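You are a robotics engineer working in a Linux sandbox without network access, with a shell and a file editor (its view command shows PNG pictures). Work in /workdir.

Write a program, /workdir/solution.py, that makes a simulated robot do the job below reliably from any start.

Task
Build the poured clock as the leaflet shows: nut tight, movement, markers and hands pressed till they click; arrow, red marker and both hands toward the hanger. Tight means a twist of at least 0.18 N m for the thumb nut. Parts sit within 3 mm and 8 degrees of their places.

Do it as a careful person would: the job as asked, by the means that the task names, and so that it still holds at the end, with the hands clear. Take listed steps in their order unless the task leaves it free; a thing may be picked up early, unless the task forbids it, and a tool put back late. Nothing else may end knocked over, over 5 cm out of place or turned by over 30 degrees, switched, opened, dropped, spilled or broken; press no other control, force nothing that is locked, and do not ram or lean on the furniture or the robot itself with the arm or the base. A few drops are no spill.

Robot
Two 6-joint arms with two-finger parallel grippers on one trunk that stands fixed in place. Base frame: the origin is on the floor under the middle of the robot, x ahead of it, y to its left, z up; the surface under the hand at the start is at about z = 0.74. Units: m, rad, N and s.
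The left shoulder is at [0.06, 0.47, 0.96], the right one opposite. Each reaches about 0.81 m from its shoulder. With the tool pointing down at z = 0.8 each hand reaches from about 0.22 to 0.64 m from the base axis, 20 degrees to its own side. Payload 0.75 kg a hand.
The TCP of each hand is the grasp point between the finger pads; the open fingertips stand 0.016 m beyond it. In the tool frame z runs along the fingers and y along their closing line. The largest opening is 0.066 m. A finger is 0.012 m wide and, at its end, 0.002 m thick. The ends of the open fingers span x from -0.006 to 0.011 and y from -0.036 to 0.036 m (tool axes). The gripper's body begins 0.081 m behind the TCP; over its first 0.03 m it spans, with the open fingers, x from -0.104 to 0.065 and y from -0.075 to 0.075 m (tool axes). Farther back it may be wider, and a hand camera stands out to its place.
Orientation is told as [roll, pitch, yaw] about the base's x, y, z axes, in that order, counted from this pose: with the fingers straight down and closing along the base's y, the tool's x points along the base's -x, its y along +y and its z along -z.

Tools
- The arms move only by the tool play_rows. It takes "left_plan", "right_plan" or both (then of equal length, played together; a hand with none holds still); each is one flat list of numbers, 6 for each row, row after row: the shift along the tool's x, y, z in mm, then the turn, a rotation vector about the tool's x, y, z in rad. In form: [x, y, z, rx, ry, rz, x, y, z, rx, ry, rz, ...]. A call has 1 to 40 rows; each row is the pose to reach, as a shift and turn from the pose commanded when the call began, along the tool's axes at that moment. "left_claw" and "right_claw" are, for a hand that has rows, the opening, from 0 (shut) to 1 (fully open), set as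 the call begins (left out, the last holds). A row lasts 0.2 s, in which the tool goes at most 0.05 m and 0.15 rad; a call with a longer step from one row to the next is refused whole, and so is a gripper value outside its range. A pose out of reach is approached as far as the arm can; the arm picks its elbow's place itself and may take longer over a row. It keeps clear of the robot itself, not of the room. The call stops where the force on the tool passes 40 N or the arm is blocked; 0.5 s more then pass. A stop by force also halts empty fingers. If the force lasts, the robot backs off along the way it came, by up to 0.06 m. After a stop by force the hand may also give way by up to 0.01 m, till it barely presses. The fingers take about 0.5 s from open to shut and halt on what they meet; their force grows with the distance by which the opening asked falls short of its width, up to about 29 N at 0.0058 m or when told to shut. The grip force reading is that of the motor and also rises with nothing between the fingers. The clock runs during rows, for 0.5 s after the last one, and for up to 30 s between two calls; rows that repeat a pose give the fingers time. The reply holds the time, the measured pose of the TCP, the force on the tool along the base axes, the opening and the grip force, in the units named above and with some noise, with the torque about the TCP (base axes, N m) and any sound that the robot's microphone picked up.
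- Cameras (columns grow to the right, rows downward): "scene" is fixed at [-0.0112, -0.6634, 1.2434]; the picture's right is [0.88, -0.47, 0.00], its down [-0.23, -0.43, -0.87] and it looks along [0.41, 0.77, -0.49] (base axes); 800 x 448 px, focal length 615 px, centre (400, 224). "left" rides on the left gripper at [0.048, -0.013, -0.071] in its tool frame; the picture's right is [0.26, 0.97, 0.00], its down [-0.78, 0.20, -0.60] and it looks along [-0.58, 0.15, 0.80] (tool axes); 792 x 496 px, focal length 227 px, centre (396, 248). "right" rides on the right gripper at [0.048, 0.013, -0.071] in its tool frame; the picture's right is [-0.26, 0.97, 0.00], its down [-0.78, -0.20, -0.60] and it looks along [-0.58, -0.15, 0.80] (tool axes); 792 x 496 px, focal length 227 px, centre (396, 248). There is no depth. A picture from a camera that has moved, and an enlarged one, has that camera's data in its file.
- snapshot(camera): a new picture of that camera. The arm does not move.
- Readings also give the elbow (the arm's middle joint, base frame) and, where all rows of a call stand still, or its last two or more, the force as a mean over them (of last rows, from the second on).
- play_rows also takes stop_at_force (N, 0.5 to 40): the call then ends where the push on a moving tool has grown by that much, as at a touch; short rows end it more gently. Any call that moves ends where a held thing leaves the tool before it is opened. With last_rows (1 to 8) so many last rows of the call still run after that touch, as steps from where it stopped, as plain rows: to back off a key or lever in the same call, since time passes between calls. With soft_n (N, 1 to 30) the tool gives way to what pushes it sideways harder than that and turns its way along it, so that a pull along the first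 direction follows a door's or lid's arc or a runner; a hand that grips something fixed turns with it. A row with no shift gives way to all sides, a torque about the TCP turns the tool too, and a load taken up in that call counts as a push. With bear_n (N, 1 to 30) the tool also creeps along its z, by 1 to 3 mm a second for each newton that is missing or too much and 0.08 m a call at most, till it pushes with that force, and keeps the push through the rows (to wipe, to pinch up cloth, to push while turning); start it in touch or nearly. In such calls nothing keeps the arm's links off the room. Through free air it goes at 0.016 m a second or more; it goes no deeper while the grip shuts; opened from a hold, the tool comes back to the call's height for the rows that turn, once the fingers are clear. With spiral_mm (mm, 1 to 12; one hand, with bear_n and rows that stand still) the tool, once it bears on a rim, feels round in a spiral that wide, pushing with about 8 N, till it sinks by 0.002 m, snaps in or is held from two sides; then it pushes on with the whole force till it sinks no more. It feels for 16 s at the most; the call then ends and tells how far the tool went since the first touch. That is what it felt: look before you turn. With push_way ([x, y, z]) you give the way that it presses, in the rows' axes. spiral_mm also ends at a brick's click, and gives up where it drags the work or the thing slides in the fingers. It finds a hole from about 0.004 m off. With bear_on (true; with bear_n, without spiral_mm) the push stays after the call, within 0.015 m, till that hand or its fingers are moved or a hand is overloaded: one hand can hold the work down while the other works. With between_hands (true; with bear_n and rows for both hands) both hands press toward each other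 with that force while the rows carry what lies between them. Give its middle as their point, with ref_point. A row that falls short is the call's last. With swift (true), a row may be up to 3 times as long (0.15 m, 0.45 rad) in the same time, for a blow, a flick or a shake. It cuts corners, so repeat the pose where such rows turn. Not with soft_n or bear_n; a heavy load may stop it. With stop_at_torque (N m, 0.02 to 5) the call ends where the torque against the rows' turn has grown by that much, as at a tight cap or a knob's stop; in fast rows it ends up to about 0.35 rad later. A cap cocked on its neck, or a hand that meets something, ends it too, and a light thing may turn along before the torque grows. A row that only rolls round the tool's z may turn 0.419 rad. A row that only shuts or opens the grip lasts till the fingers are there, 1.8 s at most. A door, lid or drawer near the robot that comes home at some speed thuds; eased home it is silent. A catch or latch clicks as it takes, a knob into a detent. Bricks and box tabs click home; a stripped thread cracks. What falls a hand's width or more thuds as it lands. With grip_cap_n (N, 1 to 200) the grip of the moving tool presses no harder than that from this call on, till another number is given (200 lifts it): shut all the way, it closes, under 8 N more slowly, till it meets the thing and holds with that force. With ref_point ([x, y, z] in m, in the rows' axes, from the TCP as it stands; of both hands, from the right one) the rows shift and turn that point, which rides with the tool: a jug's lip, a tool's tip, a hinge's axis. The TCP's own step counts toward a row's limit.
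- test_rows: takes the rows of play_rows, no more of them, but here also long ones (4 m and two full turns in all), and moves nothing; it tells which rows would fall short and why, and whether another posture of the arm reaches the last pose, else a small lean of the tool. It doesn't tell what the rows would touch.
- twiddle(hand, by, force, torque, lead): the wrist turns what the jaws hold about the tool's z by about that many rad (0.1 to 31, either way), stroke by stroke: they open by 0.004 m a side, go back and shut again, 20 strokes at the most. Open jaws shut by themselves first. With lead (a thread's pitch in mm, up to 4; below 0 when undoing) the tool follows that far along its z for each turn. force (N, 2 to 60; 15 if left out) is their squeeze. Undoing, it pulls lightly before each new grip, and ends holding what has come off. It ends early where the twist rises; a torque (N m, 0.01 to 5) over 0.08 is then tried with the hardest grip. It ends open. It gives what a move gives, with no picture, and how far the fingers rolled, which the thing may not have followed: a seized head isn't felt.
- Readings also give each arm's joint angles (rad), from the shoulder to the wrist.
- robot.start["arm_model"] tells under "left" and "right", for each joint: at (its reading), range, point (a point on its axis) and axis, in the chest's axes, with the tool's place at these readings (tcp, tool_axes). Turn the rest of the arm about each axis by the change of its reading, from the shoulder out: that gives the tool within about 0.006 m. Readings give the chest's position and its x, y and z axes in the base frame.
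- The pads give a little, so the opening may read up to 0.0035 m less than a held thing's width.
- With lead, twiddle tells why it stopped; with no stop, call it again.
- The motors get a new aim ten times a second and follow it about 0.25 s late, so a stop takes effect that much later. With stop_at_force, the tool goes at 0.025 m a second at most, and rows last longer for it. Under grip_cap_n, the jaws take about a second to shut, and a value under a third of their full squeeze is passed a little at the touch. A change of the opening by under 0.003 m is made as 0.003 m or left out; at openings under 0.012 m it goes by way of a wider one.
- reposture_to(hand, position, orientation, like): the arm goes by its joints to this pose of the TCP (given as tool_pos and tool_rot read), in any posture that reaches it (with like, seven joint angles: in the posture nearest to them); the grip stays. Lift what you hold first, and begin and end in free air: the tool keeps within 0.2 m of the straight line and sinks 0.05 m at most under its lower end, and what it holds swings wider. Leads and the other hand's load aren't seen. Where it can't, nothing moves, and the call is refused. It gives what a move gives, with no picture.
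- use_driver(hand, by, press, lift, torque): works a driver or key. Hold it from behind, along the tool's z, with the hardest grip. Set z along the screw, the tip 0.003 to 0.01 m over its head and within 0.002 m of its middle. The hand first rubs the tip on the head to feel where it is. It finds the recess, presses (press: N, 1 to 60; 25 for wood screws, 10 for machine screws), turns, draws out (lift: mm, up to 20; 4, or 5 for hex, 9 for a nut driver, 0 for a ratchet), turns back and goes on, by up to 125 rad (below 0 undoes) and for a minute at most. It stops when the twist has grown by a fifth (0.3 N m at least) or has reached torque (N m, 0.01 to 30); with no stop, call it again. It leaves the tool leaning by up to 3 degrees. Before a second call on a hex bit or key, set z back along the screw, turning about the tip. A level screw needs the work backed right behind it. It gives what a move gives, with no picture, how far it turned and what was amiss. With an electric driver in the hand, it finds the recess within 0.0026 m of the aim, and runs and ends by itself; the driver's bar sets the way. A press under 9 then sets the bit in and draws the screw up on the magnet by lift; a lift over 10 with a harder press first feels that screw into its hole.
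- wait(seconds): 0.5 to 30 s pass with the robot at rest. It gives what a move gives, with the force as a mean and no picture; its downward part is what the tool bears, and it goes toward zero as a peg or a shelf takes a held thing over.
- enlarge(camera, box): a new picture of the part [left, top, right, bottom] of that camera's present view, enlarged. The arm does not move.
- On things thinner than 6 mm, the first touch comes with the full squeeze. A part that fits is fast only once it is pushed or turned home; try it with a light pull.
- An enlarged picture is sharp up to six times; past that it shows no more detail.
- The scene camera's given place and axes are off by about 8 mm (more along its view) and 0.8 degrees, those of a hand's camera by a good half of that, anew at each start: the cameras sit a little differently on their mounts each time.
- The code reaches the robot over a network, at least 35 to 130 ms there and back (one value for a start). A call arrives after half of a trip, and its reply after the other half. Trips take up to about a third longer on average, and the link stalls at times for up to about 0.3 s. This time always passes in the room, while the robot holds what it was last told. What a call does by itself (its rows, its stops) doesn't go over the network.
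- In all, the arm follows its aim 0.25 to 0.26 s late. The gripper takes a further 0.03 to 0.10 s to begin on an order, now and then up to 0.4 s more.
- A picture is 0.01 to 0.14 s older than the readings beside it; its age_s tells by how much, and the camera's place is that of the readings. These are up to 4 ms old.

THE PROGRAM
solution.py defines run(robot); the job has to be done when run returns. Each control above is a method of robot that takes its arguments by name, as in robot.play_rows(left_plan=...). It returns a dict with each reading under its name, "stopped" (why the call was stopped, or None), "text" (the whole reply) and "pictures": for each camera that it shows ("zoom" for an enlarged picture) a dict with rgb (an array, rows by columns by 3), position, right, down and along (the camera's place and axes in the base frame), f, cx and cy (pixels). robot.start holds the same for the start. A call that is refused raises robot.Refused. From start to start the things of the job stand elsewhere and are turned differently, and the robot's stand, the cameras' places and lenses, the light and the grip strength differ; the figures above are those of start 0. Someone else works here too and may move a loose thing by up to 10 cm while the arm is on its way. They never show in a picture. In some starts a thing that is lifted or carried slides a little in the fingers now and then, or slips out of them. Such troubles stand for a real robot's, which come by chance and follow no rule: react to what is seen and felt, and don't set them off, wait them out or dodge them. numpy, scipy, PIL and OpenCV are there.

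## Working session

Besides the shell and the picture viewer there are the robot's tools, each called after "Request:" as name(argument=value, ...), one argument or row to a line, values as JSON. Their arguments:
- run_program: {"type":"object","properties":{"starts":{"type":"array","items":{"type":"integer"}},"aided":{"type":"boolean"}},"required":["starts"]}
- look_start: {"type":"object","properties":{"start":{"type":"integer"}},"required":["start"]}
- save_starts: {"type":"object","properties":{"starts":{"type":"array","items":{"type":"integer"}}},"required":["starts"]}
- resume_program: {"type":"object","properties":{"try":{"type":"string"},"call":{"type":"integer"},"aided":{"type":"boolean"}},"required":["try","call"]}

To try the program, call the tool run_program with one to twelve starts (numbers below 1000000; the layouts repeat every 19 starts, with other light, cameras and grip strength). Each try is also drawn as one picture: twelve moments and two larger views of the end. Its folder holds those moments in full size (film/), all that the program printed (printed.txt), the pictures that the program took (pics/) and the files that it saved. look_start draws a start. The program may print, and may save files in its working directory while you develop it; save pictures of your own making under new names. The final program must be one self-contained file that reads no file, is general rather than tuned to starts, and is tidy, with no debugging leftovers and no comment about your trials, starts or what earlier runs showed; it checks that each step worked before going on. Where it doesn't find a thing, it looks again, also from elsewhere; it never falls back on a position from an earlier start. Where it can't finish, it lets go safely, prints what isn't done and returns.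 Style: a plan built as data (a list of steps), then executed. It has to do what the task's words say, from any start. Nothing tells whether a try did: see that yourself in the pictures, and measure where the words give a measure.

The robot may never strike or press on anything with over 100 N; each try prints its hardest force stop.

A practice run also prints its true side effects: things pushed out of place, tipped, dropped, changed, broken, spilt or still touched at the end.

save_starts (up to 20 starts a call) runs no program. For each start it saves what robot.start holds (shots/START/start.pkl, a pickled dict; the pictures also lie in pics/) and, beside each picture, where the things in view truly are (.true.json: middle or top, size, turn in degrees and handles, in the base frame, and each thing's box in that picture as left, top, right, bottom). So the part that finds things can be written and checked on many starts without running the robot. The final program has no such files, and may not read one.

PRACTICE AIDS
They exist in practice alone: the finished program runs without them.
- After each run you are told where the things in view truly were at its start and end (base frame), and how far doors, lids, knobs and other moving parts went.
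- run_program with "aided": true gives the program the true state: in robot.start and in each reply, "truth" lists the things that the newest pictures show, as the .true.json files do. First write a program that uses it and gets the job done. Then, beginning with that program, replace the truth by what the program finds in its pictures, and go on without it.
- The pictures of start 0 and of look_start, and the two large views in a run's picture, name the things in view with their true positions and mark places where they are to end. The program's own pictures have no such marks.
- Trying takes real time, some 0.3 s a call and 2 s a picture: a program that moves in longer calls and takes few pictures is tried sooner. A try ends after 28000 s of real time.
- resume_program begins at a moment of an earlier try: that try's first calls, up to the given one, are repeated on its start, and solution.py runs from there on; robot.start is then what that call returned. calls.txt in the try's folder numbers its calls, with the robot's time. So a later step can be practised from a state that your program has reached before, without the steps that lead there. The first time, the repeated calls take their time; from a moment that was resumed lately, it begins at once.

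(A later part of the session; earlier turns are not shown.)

```bash
cd /workdir && cat src/f_cell.py src/z_plan.py
```

```text
# ---------------------------------------------------------------- the work cell

TRAVEL = 0.845
CARRY = 0.817
PADS = np.array([PAD_MIDDLE, 0, TIP])
TIPS = np.array([0, 0, TIP])


def hand_pose(point, angle, pitch=0.0, lean=0.0):
    """Tool pose with the middle of the pads' ends at a point.

    The camera looks toward angle; pitch swings the fingers that way and lean rolls them to its left."""
    rotation = turn_z(angle) @ turn([0, -pitch, 0]) @ turn([lean, 0, 0]) @ TOOL_DOWN
    return frame(rotation, np.asarray(point) - rotation @ PADS)


def upright(point, angle):
    """Tool pose with the fingers straight down and the wrist's axis through a point between their ends."""
    return frame(turn_z(angle) @ TOOL_DOWN, point + TIP * UP)


def looking(tool):
    """The way in which the hand's camera looks."""
    return bearing(-tool[:3, 0])


def outward(arm, point):
    return bearing(point - arm.shoulder)


def viewing_pose(arm, target, distance, twist=0.0, pitch=0.0):
    """A reachable tool pose from which the camera sees the target clear of the fingers."""
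    for swing in sorted(np.arange(0, 70, 5) * DEG, key=lambda swing: abs(swing - pitch)):
        rotation = turn_z(outward(arm, target)) @ turn([0, -swing, 0]) @ turn_z(twist) @ TOOL_DOWN
        pose = frame(rotation, target - rotation @ (arm.mount[:3, 3] + distance * np.array([-0.16, 0, 0.99])))
        if arm.posture(pose) is not None:
            return pose
    raise Trouble(f"the {arm.side} arm cannot look there")


def travel(arm, *goals, height=TRAVEL, **options):
    """Goes to the first goal over everything on the table, then on through the others."""
    def lifted(pose):
        return raised(pose, max(0.0, height - apply(pose, TIPS)[2]))

    here, there = arm.tool, goals[0]
    near = length((there - here)[:2, 3]) < 0.015 and length(gap(here, there)[3:]) < 0.3
    route = [] if near else [lifted(pose) for pose in (here, there) if lifted(pose)[2, 3] > pose[2, 3] + 1 * MM]
    arm.move(*route, *goals, **options)


class Load:
    """A thing in an arm's fingers, and where it was taken from."""

    def __init__(self, arm, name, shape, origin):
        self.arm, self.name, self.shape, self.origin = arm, name, shaded(shape), origin
        self.held = self.taken = inverse(arm.tool) @ origin
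        self.width = arm.opening

    @property
    def pose(self):
        return self.arm.tool @ self.held

    @property
    def point(self):
        return self.held[:3, 3]

    def tool_for(self, place):
        return place @ inverse(self.held)

    def height_over(self, place):
        return (self.pose[:3, 3] - place[:3, 3]) @ place[:3, 2]

    def refit(self, view):
        """Measures anew how the thing sits in the fingers."""
        camera = inverse(self.arm.mount)
        start, expected = camera @ self.held, camera @ self.taken
        firm, slid = belief([2, 1, 1.5, 1, 2, 4], camera[:3, :3]), belief([4, 1, 4, 2, 12, 10], camera[:3, :3])
        best = None
        for prior, shift in ((firm, 0), (firm, 2.5), (firm, -2.5), (slid, 0), (slid, 2), (slid, -2), (slid, 5), (slid, -5)):
            seen = fit_outline(view, self.shape, shifted(start, [0, shift * MM, 0]), expected, prior, 2 * MM)
            if best is None or seen.quality > best.quality + 0.08:
                best = seen
            if best.quality > 0.75:
                break
        if best.quality < 0.45 or self.arm.opening < self.width - 3 * MM:
            raise Trouble(f"the {self.name} does not sit right in the fingers")
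        self.held = best.in_hand
        return best


class Cell:
    """The robot, and what is known about the things on its table."""

    def __init__(self, robot):
        self.robot = robot
        self.left, self.right = self.arms = [Arm(robot, side, self.link) for side in ("left", "right")]
        self.snaps = self.pops = self.fast = 0
        self.pattern = self.load = None
        self.dial = self.case = self.stand = self.work = self.tray_edge = None
        self.parts, self.spots, self.filled = [], [], []
        self.setbacks, self.last_seen, self.tried, self.turns, self.doubts = 0, None, [], [], []

    def link(self, name, **arguments):
        try:
            reply = getattr(self.robot, name)(**arguments)
        except self.robot.Refused as refusal:
            raise Trouble(f"{name} was refused: {refusal}") from None
        for arm in self.arms:
            if arm.side + "_tool_pos" in reply:
                arm.take_reading(reply)
        heard = str(reply.get("heard"))
        self.snaps += heard.count("snap") + heard.count("click")
        self.pops += heard.count("pop")
        return reply

    @property
    def clicked(self):
        """Whether one more part is fast than before this step; a pop means that one has come loose again."""
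        return self.snaps - self.pops > self.fast

    def confirm_click(self, name):
        if not self.clicked:
            raise Trouble(f"the {name} does not click home")
        self.fast = self.snaps = self.snaps - self.pops
        self.pops = 0

    def choose(self, name, grasps, cost):
        """The cheapest way to take a thing; those that were tried in this step count as dearer."""
        best = min(grasps, key=lambda grasp: cost(grasp) + 1.5 * self.tried.count(grasp))
        if cost(best) == np.inf:
            raise Trouble(f"the {name} is out of reach")
        self.tried.append(best)
        return best

    def park(self, arm):
        place = np.array([0.33, arm.shoulder[1] * 0.9, 0.95])
        if length(apply(arm.tool, TIPS) - place) > 0.03:
            travel(arm, hand_pose(place, outward(arm, place)))

    def use(self, arm):
        """Takes the other arm out of this one's way."""
        self.park(self.left if arm is self.right else self.right)
        return arm

    def search(self, arm, name, spots, height, places, fit, size):
        """Looks from above at one spot after another till the thing is found and fitted."""
        for x, y in spots if self.last_seen is None else [self.last_seen[:2, 3], *spots]:
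            spot = np.array([x, y, height])
            travel(arm, viewing_pose(arm, spot, 0.31))
            for place in places(arm.look(), spot, 0.25)[:2]:
                for twist, pitch in ((0, 0), (1.2, 0), (0, 0.5)):
                    try:
                        travel(arm, viewing_pose(arm, place, 0.17 + 1.4 * size, twist, pitch))
                    except Trouble:
                        continue
                    view = arm.look(place, size + 0.03)
                    nearer = places(view, place, size + 0.08)
                    if not len(nearer):
                        break
                    place = nearer[0]
                    seen = fit(view, place)
                    if seen:
                        return seen
        raise Trouble(f"the {name} is not to be found")

    def let_go(self, arm, opening, rise=0.035):
        arm.grip(opening)
        self.load = None
        arm.move(raised(arm.tool, rise), pace=0.02)

    def put_down(self, place):
        load = self.load
        travel(load.arm, load.tool_for(raised(place, 15 * MM)), height=CARRY + max(0.0, apply(load.arm.tool, TIPS)[2] - load.pose[2, 3]))
        load.arm.move(load.tool_for(place), pace=0.005, free=False)
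        self.let_go(load.arm, load.width + 14 * MM)

    def recover(self):
        """Puts back what is held, or notes where it was lost, and lifts both hands clear."""
        if self.load and self.load.arm.opening < self.load.width - 3 * MM:
            self.last_seen = self.load.pose
        elif self.load:
            try:
                self.last_seen = self.load.origin
                self.put_down(self.load.origin)
            except Trouble as trouble:
                print(f"the {self.load.name} could not be put back: {trouble}")
        self.load = None
        for arm in self.arms:
            low = TRAVEL - apply(arm.tool, TIPS)[2]
            if low > 0.005:
                self.let_go(arm, max(arm.opening + 10 * MM, 0.03), low)


def approach(arm, guess, grasp_for, hovers, opening, locate, height=TRAVEL):
    """Comes down over a thing by stages and looks at each whether it is where it was last seen; gives its pose."""
    for _ in range(4):
        for hover in hovers:
            travel(arm, raised(grasp_for(guess), hover), height=height, opening=opening)
            before, guess = guess, locate(guess)
            if length(gap(before, guess)[:2]) > 6 * MM or abs(gap(before, guess)[5]) > 8 * DEG:
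                break
        else:
            arm.settle(raised(grasp_for(guess), hover), PADS, 3 * MM, 5 * MM)
            return guess
    raise Trouble("the thing does not stay in its place")


def take(arm, grasp, width, squeeze=FULL_GRIP):
    """Goes down onto a grasp and shuts the fingers; checks that they hold something of that width."""
    arm.move(raised(grasp, 1 * MM), pace=0.012)
    arm.settle(grasp, PADS, 1.5 * MM, 1.2 * MM)
    arm.push(PADS, 0)
    arm.grip(0, grip_cap_n=squeeze)
    if not -3.5 * MM < arm.opening - width < 1.5 * MM:
        arm.grip(width + 12 * MM)
        raise Trouble("the fingers missed what they were to take")


def feel_in(load, seat, mouth, aside):
    """Lowers the load onto a pin whose tip is that high over the seat; lifts it off again unless it sinks in."""
    arm, goal = load.arm, load.tool_for(shifted(seat, mouth * UP + aside))
    arm.line_up(goal, load.point, 3 * MM, 0.5 * MM)
    arm.lower(goal, load.point, 4 * MM)
    if load.height_over(seat) > mouth - 2.8 * MM and length(arm.miss(goal, load.point)[:2]) < 2 * MM:
        arm.push(load.point, 4, 8, toward=goal)
    if load.height_over(seat) < mouth - 2 * MM:
        return True
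    arm.lower(goal, load.point, -6 * MM)
    return False


def set_in(cell, look, mouths, forces):
    """Feels the load down over each step of its pin, ever farther from where it seems to be; look gives the seat's pose.

    Given forces, it is pressed as well, and lifted off again if it jams."""
    load, arm = cell.load, cell.load.arm
    for attempt in range(16):
        seat, aside = look(), 0.4 * MM * np.sqrt(max(attempt - 2, 0)) * way(2.4 * attempt)
        if all(feel_in(load, seat, mouth, aside) for mouth in mouths):
            if not forces:
                return arm.push(load.point, 0)
            press(cell, arm, load.point, *forces)
            if cell.clicked or load.height_over(seat) < mouths[-1] - 3 * MM:
                return
            arm.lower(load.tool_for(raised(seat, mouths[0])), load.point, -6 * MM)
        if cell.clicked:
            return
    raise Trouble(f"the {load.name} does not find its seat")


def press(cell, arm, point, *forces):
    """Presses with a point of the tool, harder and harder, till something clicks."""
    snaps = cell.snaps
    for force in forces:
        if cell.snaps == snaps and not cell.clicked:
            arm.push(point, 0.3 * force, 0.65 * force, force, force, 0.5 * force, 0)


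def press_on(cell, arm, top, opening, *forces):
    """Presses on a top with the fingertips, turned as they are."""
    corner = PADS + [np.clip(-0.04 * arm.tool[2, 0], -5 * MM, 5 * MM), 0, 0]
    goal = shifted(arm.tool, top - apply(arm.tool, corner))
    cell.turns.append(("press", arm.side, looking(arm.tool)))
    arm.move(raised(goal, 7 * MM), pace=0.012, opening=opening)
    arm.line_up(goal, corner, 4 * MM, 1.2 * MM)
    arm.lower(goal, corner, 4 * MM)
    press(cell, arm, corner, *forces)
    arm.move(raised(arm.tool, 0.03), pace=0.02)


# ---------------------------------------------------------------- the plan

PLAN = [
    ("find the cameras on the hands", find_cameras),
    ("study the dial", study_dial),
    ("set the case ready", place_case),
    ("press the movement into the case", insert_movement),
    ("lay the dial on the case", mount_dial),
    ("bring the arms into line", align_arms),
    ("slip on the washer", slip_on, WASHER, 0.0),
    ("slip on the thumb nut", slip_on, NUT, 11.5 * MM),
    ("tighten the thumb nut", tighten_nut),
    ("press on the red marker", press_marker, RED_MARKER, 12),
    *[(f"press on the brass marker at {hour}", press_marker, BRASS_MARKER, hour) for hour in (9, 6, 3)],
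    *[(f"press on the white marker at {hour}", press_marker, WHITE_MARKER, hour) for hour in (10, 8, 11, 7, 1, 5, 2, 4)],
    ("press on the hour hand", press_hand, HOUR_HAND, 14.5 * MM, 15 * MM, 9 * MM),
    ("press on the minute hand", press_hand, MINUTE_HAND, 23.6 * MM, 6 * MM),
]
TRIES = 10
# A fit to a useless picture can also fail in its arithmetic.
MISHAPS = (Trouble, ValueError, IndexError, cv2.error)


def carry_out(cell, name, action, *arguments):
    cell.last_seen, cell.tried, cell.turns, cell.doubts = None, [], [], []
    for attempt in range(TRIES):
        try:
            cell.setbacks = attempt
            action(cell, *arguments)
            return True
        except MISHAPS as trouble:
            print(f"{name}: {trouble}")
        try:
            cell.recover()
        except MISHAPS as trouble:
            print(f"{name}: {trouble}")
    return False


def run(robot):
    cell = Cell(robot)
    for number, step in enumerate(PLAN):
        if not carry_out(cell, *step):
            print("Not done:", "; ".join(name for name, *_ in PLAN[number:]))
            break
    else:
        print("The clock is built.")
    for arm in cell.arms:
        carry_out(cell, "take the hands away", Cell.park, arm)
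```

```bash
cd /workdir && cat src/g_steps.py; cat dev/harness.py; cat build.sh; cat dev/sum.sh
```

```text
# ---------------------------------------------------------------- the case, the movement and the dial

WORK = 0.335


def find_cameras(cell):
    """Measures where each camera sits on its gripper."""
    for arm in cell.arms:
        arm.mount = find_mount(View(cell.robot.start["pictures"][arm.side], arm), arm.nominal_mount)[0]


def calibrate(cell, arm, height, views):
    """Learns an arm's errors from views of the dial, each given by distance, twist and pitch."""
    for view in views:
        travel(arm, viewing_pose(arm, cell.dial[:3, 3], *view))
        seen = cell.pattern.find(arm.look(cell.dial[:3, 3], 1.3 * DIAL_RADIUS), cell.dial, (20, 20, 15, 6, 6, 20))
        if not seen:
            raise Trouble("the dial is not to be seen")
        arm.learn(seen, height, "dial")
        cell.pattern.add(seen)
        cell.dial = levelled(seen.pose, height)


def find_dial(cell):
    spots = [(0.45, 0.40), (0.45, 0.22), (0.42, 0.55), (0.45, 0.0)]
    return cell.search(cell.use(cell.left), "dial", spots, STAND_FACE, dial_places, fit_dial, DIAL_RADIUS)


def study_dial(cell):
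    """Learns the dial's pattern, and from it the left arm's errors."""
    seen = find_dial(cell)
    cell.pattern = Pattern(seen)
    cell.left.sightings.clear()
    cell.left.learn(seen, STAND_FACE, "dial")
    cell.dial = cell.stand = levelled(seen.pose, STAND_FACE)
    calibrate(cell, cell.left, STAND_FACE, [(0.17, 0, 0), (0.17, 1.6, 0), (0.17, -1.6, 0), (0.2, 0, 0.5)])


def locator(arm, name, shape, places, fit, size):
    """A function that finds a thing again from where the arm stands."""
    def locate(guess):
        view = arm.look(guess[:3, 3], size)
        seen = fit_placed(view, shape, guess, [4, 4, 3, 1, 1, 3], 4 * MM)
        if seen.quality > 0.7 and seen.count > 60:
            return resting(seen.pose)
        for place in places(arm.look(), guess[:3, 3], size + 0.1)[:2]:
            seen = fit(arm.look(place, size + 0.02), place)
            if seen:
                return resting(seen.pose)
        raise Trouble(f"the {name} is no longer where it was")
    return locate


def case_locator(cell):
    """The case's cradle is looked for only while no movement hides it."""
    return locator(cell.left, "case", CASE_OUTSIDE if cell.fast else CASE, case_places, fit_case, 0.12)


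def find_case(cell):
    spots = [(0.42, 0.10), (0.40, -0.05), (0.36, 0.25), (0.52, 0.10)]
    if cell.case is not None:
        spots.insert(0, cell.case[:2, 3])
    cell.case = level_at(cell.search(cell.use(cell.left), "case", spots, TABLE, case_places, fit_case, 0.11).pose)


def tray_edge(cell):
    """Where (y) the tray of small parts begins, on the line across the table on which the clock is to stand."""
    arm, y = cell.left, cell.case[1, 3]
    spot = np.array([WORK + 0.04, y - 0.08, TRAY])
    travel(arm, viewing_pose(arm, spot, 0.33, -outward(arm, spot)), opening=arm.FULL_OPENING)
    plan = Plan(arm.look(), spot, 0.3, 3 * MM)
    band = plan.valid & (np.abs(plan.points[..., 0] - WORK) < 0.05) & (length(plan.points - cell.case[:3, 3]) > 0.09)
    table = plan.colours[band & (np.abs(plan.points[..., 1] - y) < 0.12)]
    against = plan.colours - np.median(table[table[:, 0] >= np.median(table[:, 0])], 0)
    tray = plan.points[(band & (against[..., 0] < -0.12) & (against @ WARM < -0.04)).sum(1) > 12, 0, 1]
    if not (tray < y).any():
        raise Trouble("the tray of small parts is not to be seen")
    return tray[tray < y].max()


def place_case(cell):
    """Sets the case where both arms reach it, with its hanger away from the robot."""
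    find_case(cell)
    if cell.work is None:
        cell.tray_edge = tray_edge(cell)
        cell.work = level([WORK, max(cell.tray_edge + 0.105, -0.02), TABLE], 25 * DEG)
    move_case(cell)


def astray(cell):
    miss = gap(cell.case, cell.work)
    return length(miss[:2]) > 0.025 or abs(miss[5]) > 18 * DEG


def move_case(cell):
    """Takes the case by its wall to the place where the clock is built."""
    arm, goal = cell.use(cell.left), cell.work

    def route(case, spot):
        """The hand's poses while it takes the case by its wall at a spot and moves it."""
        grasp = hand_pose(0.0705 * way(spot[0]) + 0.011 * UP, spot[0] + spot[1])
        middle, swing = [WORK + 0.02, goal[1, 3] + 0.05, TABLE], wrap(heading(goal) - heading(case))
        stations = [level(middle, heading(case) + swing * share) for share in np.linspace(0, 1, int(abs(swing) / 0.3) + 2)]
        return [pose @ grasp for pose in (case, *(raised(pose, 0.016) for pose in (case, *stations, goal)), goal)]

    def effort(spot):
        postures = [arm.posture(pose) for pose in route(cell.case, spot)]
        if any(joints is None for joints in postures):
            return np.inf
        rolls = np.array([joints[5] for joints in postures])
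        return np.abs(rolls).max() + 10 * (np.abs(np.diff(rolls)).max() > np.pi) - 4 * min(joints[2] for joints in postures)

    spot = cell.choose("case", [(hour * 30 * DEG, side * np.pi / 2) for hour in range(1, 12) for side in (1, -1)], effort)
    cell.case = approach(arm, cell.case, lambda pose: route(pose, spot)[0], [0.08, 0.028], 0.035, case_locator(cell))
    if effort(spot) == np.inf:
        raise Trouble("the case is out of the hand's reach")
    grasp, *stations, last = route(cell.case, spot)
    take(arm, grasp, 9 * MM)
    arm.move(*stations, pace=0.02, free=False)
    arm.move(last, pace=0.008, free=False)
    cell.let_go(arm, 0.035)
    cell.case = goal
    look_at_case(cell)
    if astray(cell):
        raise Trouble("the case did not come along")


def look_at_case(cell):
    arm = cell.use(cell.left)
    travel(arm, viewing_pose(arm, cell.case[:3, 3], 0.22))
    try:
        cell.case = case_locator(cell)(cell.case)
    except Trouble:
        find_case(cell)


def restore_case(cell):
    """After some trouble, finds the case again and sets it back if it has been shifted."""
    look_at_case(cell)
    if astray(cell):
        move_case(cell)


def tuck_in(cell, corner):
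    """Dips one corner of the held movement into the cradle, slides it against both walls there and lets the rest down."""
    load, arm = cell.load, cell.load.arm
    pivot = (28 * corner - [5, 0, 0]) * MM

    def tool_for(x, y, height, slant=7 * DEG):
        tipped = frame(turn(slant * np.cross(UP, corner)), pivot + (corner * [x, y, 0] + height * UP) * MM)
        return load.tool_for(raised(cell.case, CASE_FLOOR) @ tipped @ frame(place=-pivot))

    if arm.posture(tool_for(2, 2, 2.5)) is None:
        return False
    arm.move(tool_for(-3, -3, 15), pace=0.02)
    view = arm.look()
    case = fit_placed(view, CASE, cell.case, [5, 5, 3, 0.3, 0.3, 3], 4 * MM, loops_of(view, MOVEMENT, load.refit(view).local))
    if case.quality < 0.5:
        raise Trouble("the case is no longer where it was")
    cell.case = level_at(case.pose)
    arm.settle(tool_for(-3, -3, 11), apply(load.held, pivot), 1.5 * MM, 2 * MM)
    arm.move(tool_for(-3, -3, 2.5), tool_for(1.5, -3, 2.5), tool_for(2, 2, 2.5), tool_for(3.5, 3.5, 1, 0), tool_for(3.5, 3.5, -2, 0),
             pace=0.0025, free=False)
    if load.height_over(cell.case) < CASE_FLOOR + 3.5 * MM:
        press(cell, arm, load.point, 20, 28)
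    if not cell.clicked:
        arm.move(raised(arm.tool, 15 * MM), pace=0.008)
    return cell.clicked


def insert_movement(cell):
    """Takes the movement by two sides, tucks it into the case's cradle and presses it home."""
    arm = cell.use(cell.left)

    def grasp_for(pose, quarter):
        return pose @ hand_pose([-5 * MM, 0, 11 * MM], quarter * np.pi / 2)

    def effort(quarter):
        reached = all(arm.posture(grasp_for(place, quarter)) is not None for place in (pose, raised(pose, 0.06), cell.case))
        return abs(quarter) if reached else np.inf

    if not cell.clicked:
        x, y = cell.dial[:2, 3]
        spots = [(x - 0.16, y), (x - 0.16, y - 0.15), (x - 0.16, y + 0.15), cell.case[:2, 3], (0.45, 0.2)]
        if cell.setbacks:
            restore_case(cell)
        pose = resting(cell.search(arm, "movement", spots, TRAY, movement_places, fit_movement, 0.04).pose)
        cell.last_seen = pose
        quarter = cell.choose("movement", [0, 1, -1, 2], effort)
        locate = locator(arm, "movement", MOVEMENT, movement_places, fit_movement, 0.05)
        pose = approach(arm, pose, lambda pose: grasp_for(pose, quarter), [0.06, 0.02], arm.FULL_OPENING, locate)
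        take(arm, grasp_for(pose, quarter), 56 * MM)
        cell.load = load = Load(arm, "movement", MOVEMENT, pose)
        past_dial = length(np.linspace(pose[:2, 3], cell.case[:2, 3]) - cell.dial[:2, 3]).min() < 0.135
        travel(arm, load.tool_for(raised(cell.case, 0.04)), height=TRAVEL if past_dial or tilt(pose) else 0.79)
        if any(tuck_in(cell, np.array([x, y, 0])) for x, y in [(-1, -1), (1, -1), (-1, 1)] * 2):
            cell.let_go(arm, arm.FULL_OPENING)
    cell.confirm_click("movement")


def look_at_dial(cell, twist=0.0, pitch=0.0):
    """Finds the dial again by its pattern, wherever it has got to."""
    def fit(view, place):
        return cell.pattern.find(view, level(place, heading(cell.dial)), (20, 20, 20, 8, 8, 30))

    arm, place = cell.use(cell.left), cell.dial[:3, 3]
    travel(arm, viewing_pose(arm, apply(cell.dial, [0.02, 0, 0]), 0.22, twist, pitch))
    seen = fit(arm.look(apply(cell.dial, [0.015, 0, 0]), 0.125), place)
    if not seen:
        spots = [place[:2], cell.case[:2, 3], (0.42, 0.25), (0.45, 0.40)]
        seen = cell.search(arm, "dial", spots, TABLE + FACE, dial_places, fit, DIAL_RADIUS)
    cell.dial = seen.pose
    return seen.view


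def dial_lies_right(cell):
    """The dial lies flat only with its key in the case's notch, and then its twelve points to the hanger."""
    view = look_at_dial(cell)
    if length((cell.dial - cell.case)[:2, 3]) > 0.03:
        return False
    under = level([*cell.dial[:2, 3], cell.case[2, 3]], heading(cell.case))
    rim = loops_of(view, [Piece(drum(100, -6, 0, 72))], inverse(view.pose) @ cell.dial)
    hanger = fit_placed(view, HANGER, under, [0.5, 0.5, 0.5, 0.2, 0.2, 5], 5 * MM, rim)
    cell.case = level_at(hanger.pose) if hanger.quality > 0.6 else under
    miss = gap(cell.dial, raised(cell.case, FACE))
    return abs(miss[2]) < 4 * MM and tilt(cell.dial) < 1.1 * DEG and abs(miss[5]) < 5 * DEG


def dial_grasp(hour):
    """The hand's pose on the dial with one finger on the rim and the other behind a pin."""
    side, hand = bearing(PINS[hour]), 1 if hour >= 6 else -1
    return hand_pose(87.7 * MM * way(side) - 1.6 * MM * UP, side - hand * np.pi / 2, lean=-hand * 18 * DEG)


def dial_effort(cell, hour):
    """How awkward it is to take the dial by a pin back to its stand; the outer finger needs room below the rim."""
    places = [cell.dial, raised(cell.dial, 0.05), levelled(cell.dial, 0.825), raised(cell.stand, 0.03)]
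    if any(cell.left.posture(place @ dial_grasp(hour)) is None for place in places):
        return np.inf
    finger = apply(cell.dial, PINS[hour] * 1.35 - 8 * MM * UP)
    tops = [top for thing, radius, top in ((cell.stand, 0.055, STAND_FACE - 6 * MM), (cell.case, 0.088, TABLE + CASE_RIM))
            if length(finger[:2] - thing[:2, 3]) < radius]
    return max(max([TRAY, *tops]) + 4 * MM - finger[2], 0) / (2 * MM) + 0.3 * abs(hour - 9)


def see_dial(cell, view, spread=(8, 8, 3, 1, 1, 10)):
    seen = cell.pattern.find(view, cell.dial, spread) or cell.pattern.find(view.arm.look(), cell.dial)
    if not seen:
        raise Trouble("the dial is not to be seen")
    cell.dial = seen.pose
    return seen


def carry_dial(cell, *places, **options):
    """Moves the held dial and measures anew how it sits in the fingers."""
    load = cell.load
    if places:
        load.arm.move(*map(load.tool_for, places), **options)
    cell.dial = load.pose
    load.held = see_dial(cell, load.arm.look(), (5, 5, 5, 5, 5, 5)).in_hand


def lift_dial(cell, hour):
    arm, grasp = cell.left, dial_grasp(hour)
    start = approach(arm, cell.dial, lambda pose: pose @ grasp, [0.05, 0.016], 0.036,
                     lambda guess: see_dial(cell, arm.look(), (20, 20, 8, 3, 3, 20)).pose)
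    take(arm, start @ grasp, 24.7 * MM)
    if on_stand(start):
        cell.stand = start
    cell.load = Load(arm, "dial", DIAL, start)
    cell.load.origin = cell.stand
    carry_dial(cell, raised(start, 0.03), levelled(start, max(start[2, 3] + 0.035, 0.826)), pace=0.015)


def on_stand(dial):
    return tilt(dial) < 2 * DEG and abs(dial[2, 3] - STAND_FACE) < 6 * MM


def thread_dial(cell):
    """Brings the held dial's hole over the spindle's tip and lets it down, as far as the spindle's steps allow."""
    load, seat = cell.load, raised(cell.case, FACE)
    for attempt in range(5):
        aim = shifted(seat, 2 * MM * min(attempt, 1) * way(1.6 * attempt))
        carry_dial(cell, raised(aim, 0.045), pace=0.012 if attempt else 0.03)
        goal = load.tool_for(raised(aim, 0.030))
        load.arm.line_up(goal, load.point, 10 * MM, 0.7 * MM)
        load.arm.lower(goal, load.point, 4 * MM)
        carry_dial(cell)
        if load.height_over(seat) < 28.5 * MM:
            for height in (16 * MM, 9 * MM, 1 * MM):
                carry_dial(cell, raised(aim, height), pace=0.003, free=False)
                if load.height_over(seat) > height + 3.5 * MM:
                    break
            return
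    raise Trouble("the dial does not go over the spindle")


def mount_dial(cell):
    """Takes the dial by its nine o'clock pin and lays it on the case; a fallen dial first goes back on its stand."""
    arm = cell.use(cell.left)
    if cell.setbacks:
        if dial_lies_right(cell):
            return
        if not on_stand(cell.dial):
            lift_dial(cell, cell.choose("dial", range(3, 12), lambda hour: dial_effort(cell, hour)))
            cell.put_down(cell.stand)
            cell.dial = cell.stand
        restore_case(cell)
    travel(arm, raised(cell.case, FACE + 0.045) @ dial_grasp(9), opening=arm.FULL_OPENING)
    cell.case = level_at(case_locator(cell)(cell.case))
    if astray(cell):
        raise Trouble("the case has been shifted")
    lift_dial(cell, 9)
    thread_dial(cell)
    cell.let_go(arm, 0.04, 0.05)
    if not dial_lies_right(cell):
        raise Trouble("the dial does not lie right on the case")


def align_arms(cell):
    """Learns the right arm's errors from the mounted dial, and makes both arms agree on where it is."""
    if cell.setbacks:
        look_at_dial(cell)
    arm, place = cell.use(cell.right), cell.dial[:2, 3]
    arm.sightings.clear()
    calibrate(cell, arm, TABLE + FACE, [(0.25, 0, 0), (0.17, 0, 0.5), (0.17, 1.2, 0), (0.17, -1.2, 0)])
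    shift = place - cell.dial[:2, 3]
    look_at_dial(cell)
    if length(cell.dial[:2, 3] - place) > 5 * MM:
        raise Trouble("the clock does not stay in its place")
    arm.errors[6:8] += shift
    edge = cell.tray_edge
    cell.spots = [np.array([x, edge + y, TRAY]) for x, y in
                  ((0.36, -0.10), (0.53, -0.10), (0.68, -0.12), (0.30, -0.15), (0.42, -0.28), (0.60, -0.28), (0.52, 0.05), (0.35, 0.1))]
< truncated lines 337-381 >
...    if i == 'sift': return cv2.SIFT_create(1500)
        if i[:2] == 'k:': return next(k for k in KINDS if k.name == i[2:])
        return globals()[i[2:]]
def checkpoint(cell, name):
    with open('ck_%04d.pkl' % CALLS[0], 'wb') as f:
        p = _P(f); p.robot = cell.robot; p.dump((cell, CALLS[0], name))
def restore(robot, run, call, now=None):
    with open(glob.glob('/workdir/runs/%s*/ck_%04d.pkl' % (run, call))[0], 'rb') as f:
        u = _U(f); u.robot = robot; cell, CALLS[0], name = u.load()
    for arm in cell.arms:
        arm.link = cell.link
        if arm.side + '_tool_pos' in robot.start: arm.take_reading(robot.start)
    if now: CALLS[0] = now
    if now:
        for arm in cell.arms: arm.command = None
    LAST['name'] = name; cell.setbacks = 0
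    if not hasattr(cell, 'work'): cell.work = None if cell.tray_edge is None else level([WORK, max(cell.tray_edge + 0.105, -0.02), TABLE], 25 * DEG)
    return cell
def brief(r, side='left'):
    keep = [l for l in r['text'].split('\n') if not l.startswith(('left_', 'right_', 'chest', 'clock', 'left joints', 'right joints', 'truth'))]
    return 'F%s T%s w%.1f g%.0f %s' % (r[side + '_force'], r[side + '_ft_torque'], r[side + '_width'] / MM, r[side + '_gripper_force'], ' | '.join(keep)[:400])
def overlay(view, items, name=None):
    im = view.rgb.copy()
    for shape, local in items:
        P, N, _ = marks_of(view, shape, local, ())
        for u in view.pixels(apply(local, P)): cv2.circle(im, (int(u[0] * 8), int(u[1] * 8)), 7, (255, 0, 255), -1, cv2.LINE_AA, 3)
    cv2.imwrite('ov_%04d%s.jpg' % (CALLS[0], name or ''), im[..., ::-1])
_real_run = run
def run(robot):
    t = time.time()
    try: experiment(robot)
    except Exception: say(traceback.format_exc()); _print(traceback.format_exc()[-400:])
    pickle.dump(LOG, open('log.pkl', 'wb')); pickle.dump(FOLLOW, open('follow.pkl', 'wb')); print('end; sim %.0f real %.0f s' % (LAST.get('clock', 0), time.time() - t))
FOLLOW = []
_follow = Arm.follow
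def _dev_follow(self, path, opening=None, free=True, pause=0):
    if self.command is None: self.anchor()
    q0, w0 = self.joints.copy(), self.wander.copy()
    r = _follow(self, path, opening, free, pause)
    if self.command is None: return r
    c = self.chain.solve(self.command, self.joints)[0]
    FOLLOW.append(dict(call=CALLS[0], side=self.side, free=free, q0=q0, path=np.array(path), q=self.joints.copy(), c=c, sag=self.sag(self.joints), lever=self.rates_at(self.joints, [0, 0, -0.2])[2], w0=w0, pause=pause))
    return r
Arm.follow = _dev_follow

def after(owner, name):
    def deco(f):
        orig = globals()[name] if owner is None else getattr(owner, name)
        def g(*a, **k):
            r = orig(*a, **k); f(r, *a, **k); return r
        if owner is None: globals()[name] = g
        else: setattr(owner, name, g)
    return deco
def near_truth(pose, key=''):
    T = [t for t in LAST.get('truth', []) if key in t['name']]
    if not T: return ''
    t = min(T, key=lambda t: length(np.array(t['centre'][:2]) - pose[:2, 3]))
    return '| true %s %s h%.0f t%.0f z%s' % (t['name'], t['centre'][:2], wrap((t['yaw'] + 90) * DEG) / DEG, t['tilt'], t['foot_top_z'])
def F(arm):
    r = LAST['reply']; return 'F%s w%.1f' % (r[arm.side + '_force'], arm.opening / MM)
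def rel(what, arm):
    load = LAST['cell'].load; seat = LAST.get('seat')
    if load and seat is not None: say('      %-8s' % what, mm(load.pose[:3, 3] - seat[:3, 3]), 'tilt %.1f h%.1f' % (tilt(load.pose) / DEG, wrap(heading(load.pose) - heading(seat)) / DEG), F(arm))
_feel = feel_in
def feel_in(load, seat, *a):
    LAST['seat'] = seat; r = _feel(load, seat, *a); say('    PECK', load.name, r); return r
after(Arm, 'line_up')(lambda r, arm, *a: rel('lined', arm))
after(Arm, 'lower')(lambda r, arm, g, p, b: rel('lower %.0f' % (b / MM), arm))
after(Arm, 'push')(lambda r, arm, p, *f, **k: rel('push %.0f' % max(f), arm))
_refit = Load.refit
def _dev_refit(self, view):
    before = self.held
    try: s = _refit(self, view)
    except Trouble: overlay(view, [(self.shape, inverse(self.arm.mount) @ self.held)], 'bad'); raise
    say('    refit', pg(before, self.held), 'q%.2f n%d' % (s.quality, s.count)); overlay(view, [(self.shape, s.local)]); return s
Load.refit = _dev_refit
_find = Pattern.find
def _dev_find(self, view, guess, *a):
    s = _find(self, view, guess, *a); say('    dial', s and '%s | %s n%d' % (pp(s.pose), pg(guess, s.pose), s.count)); return s
Pattern.find = _dev_find
after(None, 'approach')(lambda r, arm, guess, *a: say('   located', pp(r), 'moved', mm(r[:3, 3] - guess[:3, 3]), near_truth(r)))
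_take = take
def take(arm, grasp, *a, **k):
    try: _take(arm, grasp, *a, **k)
    finally: say('   take', pg(grasp, arm.tool), F(arm))
after(None, 'plan_hold')(lambda h, *a: say('   hold', h.arm.side, 'pitch %.0f first %.0f last %.0f cost %.1f' % (h.pitch / DEG, h.first / DEG, h.last / DEG, h.cost)))
after(None, 'survey')(lambda r, cell, spot, *a: say('   survey', spot, ' '.join('%s(%d,%d,%d%s)' % (k.name[:2], *mm(p[:3, 3]), ' t%d' % (tilt(p) / DEG) if tilt(p) else '') for k, p in cell.parts)))
after(None, 'look_at_nut')(lambda r, cell, *a: say('   nut', mm(r - cell.dial[:3, 3]), 'twist', cell.left.twist))
def _nip_log(r, arm, f, top):
    out, now = [], dict(LAST['reply'])
    for n, what, a, rep in reversed(LOG):
        if what != 'play_rows' or a.get('left_plan') != [0, 0, 0, 0, 0, 0.1]: break
        arm.take_reading(rep); out.insert(0, '%.1f/%.1f/%.2f' % ((apply(arm.tool, TIPS)[2] - top) / MM + 4, arm.opening / MM, arm.twist))
    arm.take_reading(now); say('   nip', r, 'friction %.2f' % f, ' '.join(out))
after(None, 'nip_up')(_nip_log)
after(None, 'tray_edge')(lambda r, cell: say('   edge', r))
after(None, 'dial_lies_right')(lambda r, cell: say('   checked dial', r, pg(raised(cell.case, FACE), cell.dial), truth('dial'), truth('case')))
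after(None, 'find_mount')(lambda r, v, n: say('   mount', pg(n, r[0]), 'q%.2f' % r[1]))
after(None, 'calibrate')(lambda r, cell, arm, *a: say('   errors', arm.side, np.round(arm.errors[:9] * 1e3, 1)))
after(None, 'fit_case')(lambda s, v, p: say('   fit_case', s and '%s q%.2f n%d' % (pp(s.pose), s.quality, s.count), s and near_truth(s.pose, 'case')))
after(None, 'fit_movement')(lambda s, v, p: say('   fit_movement', s and '%s q%.2f n%d' % (pp(s.pose), s.quality, s.count), s and near_truth(s.pose, 'movem')))
after(None, 'fit_dial')(lambda s, v, p: say('   fit_dial', s and '%s q%.2f n%d' % (pp(s.pose), s.quality, s.count), s and near_truth(s.pose, 'dial')))
after(Cell, 'recover')(lambda r, cell: say('   recovered'))
_carry = carry_out
STOP = [None]
class _Stop(Exception): pass
def carry_out(cell, name, *a):
    names = [s[0] for s in PLAN]
    if name in names:
        k = names.index(name)
        if CALLS[0]: checkpoint(cell, k)
        if STOP[0] is not None and k >= STOP[0]: raise _Stop
        say('==== STEP', k, name); LAST['seat'] = None
    return _carry(cell, name, *a)
def go_on(cell, first, stop=None):
    STOP[0] = stop
    try:
        for step in PLAN[first:]:
            if not carry_out(cell, *step): say('FAILED'); break
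        for arm in cell.arms: cell.park(arm)
    except _Stop: pass
def resume(robot, run, call, stop=None):
    cell = restore(robot, run, call); go_on(cell, LAST['name'], stop)
def full(robot, stop=None):
    STOP[0] = stop
    try: _real_run(robot)
    except _Stop: pass


def dump(tag, view, **k):
    d = dict(jpg=cv2.imencode('.jpg', view.rgb, [cv2.IMWRITE_JPEG_QUALITY, 96])[1], focal=view.focal, centre=view.centre, opening=view.opening, mount=view.arm.mount, tool=view.tool, **k)
    pickle.dump(d, open('dump_%s_%04d.pkl' % (tag, CALLS[0]), 'wb'))
_spot = spot_part
def spot_part(cell, view, kind, place, lifts=(0,)):
    r = _spot(cell, view, kind, place, lifts); seat = cell.dial @ frame(place=place)
    q = max(fit_placed(view, shaded(kind.shape), raised(seat, l * MM), [0.8, 0.8, 3, 1, 1, 4], 2 * MM).quality for l in lifts)
    say('   spot', kind.name, None if r is None else pg(seat, r), 'q%.2f' % q, near_truth(seat, kind.name.split()[-1]))
    if kind is not NUT or r is None: dump('spot', view, dial=cell.dial, kind=kind.name, place=place)
    return r
_refit2 = Load.refit
def _dump_refit(self, view):
    if self.name != 'movement': dump('refit', view, held=self.held, taken=self.taken, kind=self.name, dial=LAST['cell'].dial)
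    return _refit2(self, view)
Load.refit = _dump_refit
_press_on = press_on
def press_on(cell, arm, top, opening, *forces):
    say('    PRESS ON', arm.side, 'pitch %.0f' % (np.arccos(-arm.tool[2, 2]) / DEG), mm(top)); LAST['top'] = top
    _press_on(cell, arm, top, opening, *forces); LAST['top'] = None
def _rel2(what, arm, point):
    if LAST.get('top') is not None: say('      %-8s' % what, mm(apply(arm.tool, point) - LAST['top']), F(arm))
after(Arm, 'lower')(lambda r, arm, g, p, b: _rel2('lower', arm, p))
after(Arm, 'push')(lambda r, arm, p, *f, **k: _rel2('push %.0f' % max(f), arm, p))
after(Cell, 'choose')(lambda r, cell, name, *a: say('   chose', name, r))
after(None, 'carry_dial')(lambda r, cell, *a, **k: say('      dial to seat', pg(raised(cell.case, FACE), cell.dial)))

DROPS = {}
_move = Arm.move
def _dev_move(self, *goals, **k):
    cell = LAST.get('cell'); load = cell and cell.load
    if load and load.arm is self and DROPS.get(load.name) and length((goals[-1] - self.tool)[:2, 3]) > 0.08:
        path = self.path_through(goals, k.get('pace', 0.04)); share = DROPS[load.name].pop(0)
        start = self.tool; far = np.array([length((self.tool_at(q) - start)[:2, 3]) for q in path])
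        n = max(int(np.searchsorted(far, share * far[-1])), 1)
        self.follow(path[:n]); say('   INJECTED DROP', load.name, share, pp(load.pose))
        self.follow(path[n:n + 2] or path[-1:], opening=load.width + 0.012); self.grip(0)
        raise Trouble('injected drop')
    return _move(self, *goals, **k)
Arm.move = _dev_move
after(None, 'turn_up')(lambda r, cell, kind, pose: say('   TURNED UP', r, kind.name, pp(pose), 'lean %.0f' % (bearing(pose[:3, 2]) / DEG)))
after(None, 'push_over')(lambda r, cell, arm, kind, pose: say('   PUSHED OVER', kind.name, pp(pose)))
after(Kind, 'fit_fallen')(lambda s, kind, view, m, *a: (s or a) and say('   fallen' if not a else '   NEAR', kind.name, s and '%s lean %.0f q%.2f' % (pp(s.pose), bearing(s.pose[:3, 2]) / DEG, s.quality), near_truth(level(m), kind.name.split()[-1])))
after(Cell, 'put_down')(lambda r, cell, place: say('   put down', pp(place)))
_tuck = tuck_in
def tuck_in(cell, corner):
    LAST['seat'] = raised(cell.case, CASE_FLOOR); r = _tuck(cell, corner); say('    TUCK', corner, r); return r
after(Arm, 'move')(lambda r, arm, *a, **k: k.get('pace') == 0.0025 and (LAST.update(seat=raised(LAST['cell'].case, CASE_FLOOR)), rel('tucked', arm)))
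_aimed = Kind.aimed
def _dev_aimed(self, view, pose, *a):
    r = _aimed(self, view, pose, *a); LAST['clear'] = r[1]; cell = LAST['cell']
    if cell.load: say('   AIM', self.name, 'turned %.1f clear %.1f' % (heading(inverse(pose) @ r[0]) / DEG, r[1]))
    return r
Kind.aimed = _dev_aimed
after(None, 'way_to_twelve')(lambda r, cell, kind, p: say('   HAND', kind.name, 'amiss %.1f clear %.1f' % (r / DEG, LAST['clear'])))

TWIST = {}
_pick = pick
def pick(cell, hold, guess):
    _pick(cell, hold, guess); load = cell.load
    if TWIST.get(load.name):
        t = frame(turn_z(TWIST[load.name].pop(0) * DEG)); load.held, load.taken = load.held @ t, load.taken @ t

LEAN = []
_set_in = set_in
def set_in(cell, look, *mouth):
    if not LEAN or cell.setbacks or 'marker' not in cell.load.name: return _set_in(cell, look, *mouth)
    off, angle = LEAN.pop(0); seat = look(); load = cell.load; arm = load.arm
    goal = load.tool_for(shifted(seat, mouth * UP + off * MM * way(angle * DEG)))
    arm.line_up(goal, load.point, 3 * MM, 0.5 * MM); arm.lower(goal, load.point, 1 * MM); say('   INJECTED LEAN', off, angle)

def which(robot, options):
    """(run, call) among the options whose logged reply is most like robot.start"""
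    def cost(o):
        log = pickle.load(open('/workdir/runs/%s/log.pkl' % o[0], 'rb')); r = [l for l in log if l[0] <= o[1] and 'clock' in l[3]][-1][3]
        return sum(np.abs(np.array(r[k]) - robot.start[k]).sum() for k in ('left_joint angles', 'right_joint angles') if k in r and k in robot.start) + 0.01 * abs(r['clock'] - robot.start['clock'])
    return min(options, key=cost)


def probe_nut(cell):
    """practice only: does the nut still turn against the movement under a high grip?"""
    arm = cell.left
    def rel():
        arm.look(cell.dial[:3, 3], 0.055); n, m = truth('nut'), truth('movement')
        return (n[0][1] - m[0][1]) % 360 if n and m else np.nan, n and n[0][0][2]
    out = ['before %s' % (rel(),)]
    for _ in range(2):
        nut = look_at_nut(cell, arm, 4 * MM)
        goal = shifted(arm.tool, nut + 5 * MM * UP - apply(arm.tool, TIPS))
        arm.move(goal, pace=0.012, opening=0.036); arm.settle(goal, TIPS, 1 * MM, 1 * MM)
        arm.grip(0, grip_cap_n=FULL_GRIP); arm.push(TIPS, 12); out.append('|')
        for _ in range(3):
            arm.roll(0.05); out.append('%.1f/%.1f/%.2f>%.0f' % ((apply(arm.tool, TIPS) - cell.dial[:3, 3])[2] / MM, arm.opening / MM, arm.twist, rel()[0]))
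        arm.push(TIPS, 0, opening=0.036); arm.roll(-0.15); arm.move(raised(arm.tool, 0.02), pace=0.02)
    say('PROBE', ' '.join(out))

def fresh_cell(robot, start, dial, heading_deg):
    old = restore(robot, '060_start109', 206)
    class First: pass
    First.start = pickle.load(open('/workdir/shots/%d/start.pkl' % start, 'rb'))
    cell = Cell(First); find_cameras(cell); cell.robot = robot; LAST['cell'] = cell
    for arm in cell.arms: arm.take_reading(robot.start)
    cell.pattern, cell.dial = old.pattern, level([*dial, TABLE + FACE], heading_deg * DEG)
    cell.work = cell.case = cell.dial
    for arm in cell.arms:
        if apply(arm.tool, TIPS)[2] < TRAVEL: arm.move(raised(arm.tool, 0.06), pace=0.02)
    calibrate(cell, cell.use(cell.left), TABLE + FACE, [(0.25, 0, 0), (0.2, 0, 0), (0.17, 0, 0.5), (0.17, 1.2, 0), (0.17, -1.2, 0)])
    return cell
#!/bin/bash
# ./build.sh            -> final solution.py
# ./build.sh dev/x.py   -> solution.py with harness + experiment
cd /workdir
if [ -z "$1" ]; then cat src/*.py > solution.py; else cat src/*.py dev/harness.py "$@" > solution.py; fi
python3 -m py_compile solution.py && wc -l solution.py
#!/bin/bash
# summary of a batch
for d in /workdir/runs/$1_start*; do f=$d/log.txt
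echo "${d##*_}: tucks $(grep TUCK $f | awk '{print substr($NF,1,1)}' | tr -d '\n') pecks $(grep -E 'PECK|STEP' $f | awk '/STEP/{if(n)printf "%d ",n; n=0} /PECK/{n++} END{print n}') hands $(grep 'HAND ' $f | awk '{print $(NF-2)"("$NF")"}' | tr '\n' ' ') pops $(grep -c ' pop' $f) nip $(grep ' nip ' $f | sed -E 's/.*nip (.).*friction ([0-9.]{1,4}).*, ([-0-9.]+), ([-0-9.]+)\]/\1 f\2 \3 \4/' | tr '\n' ';')"
done
```

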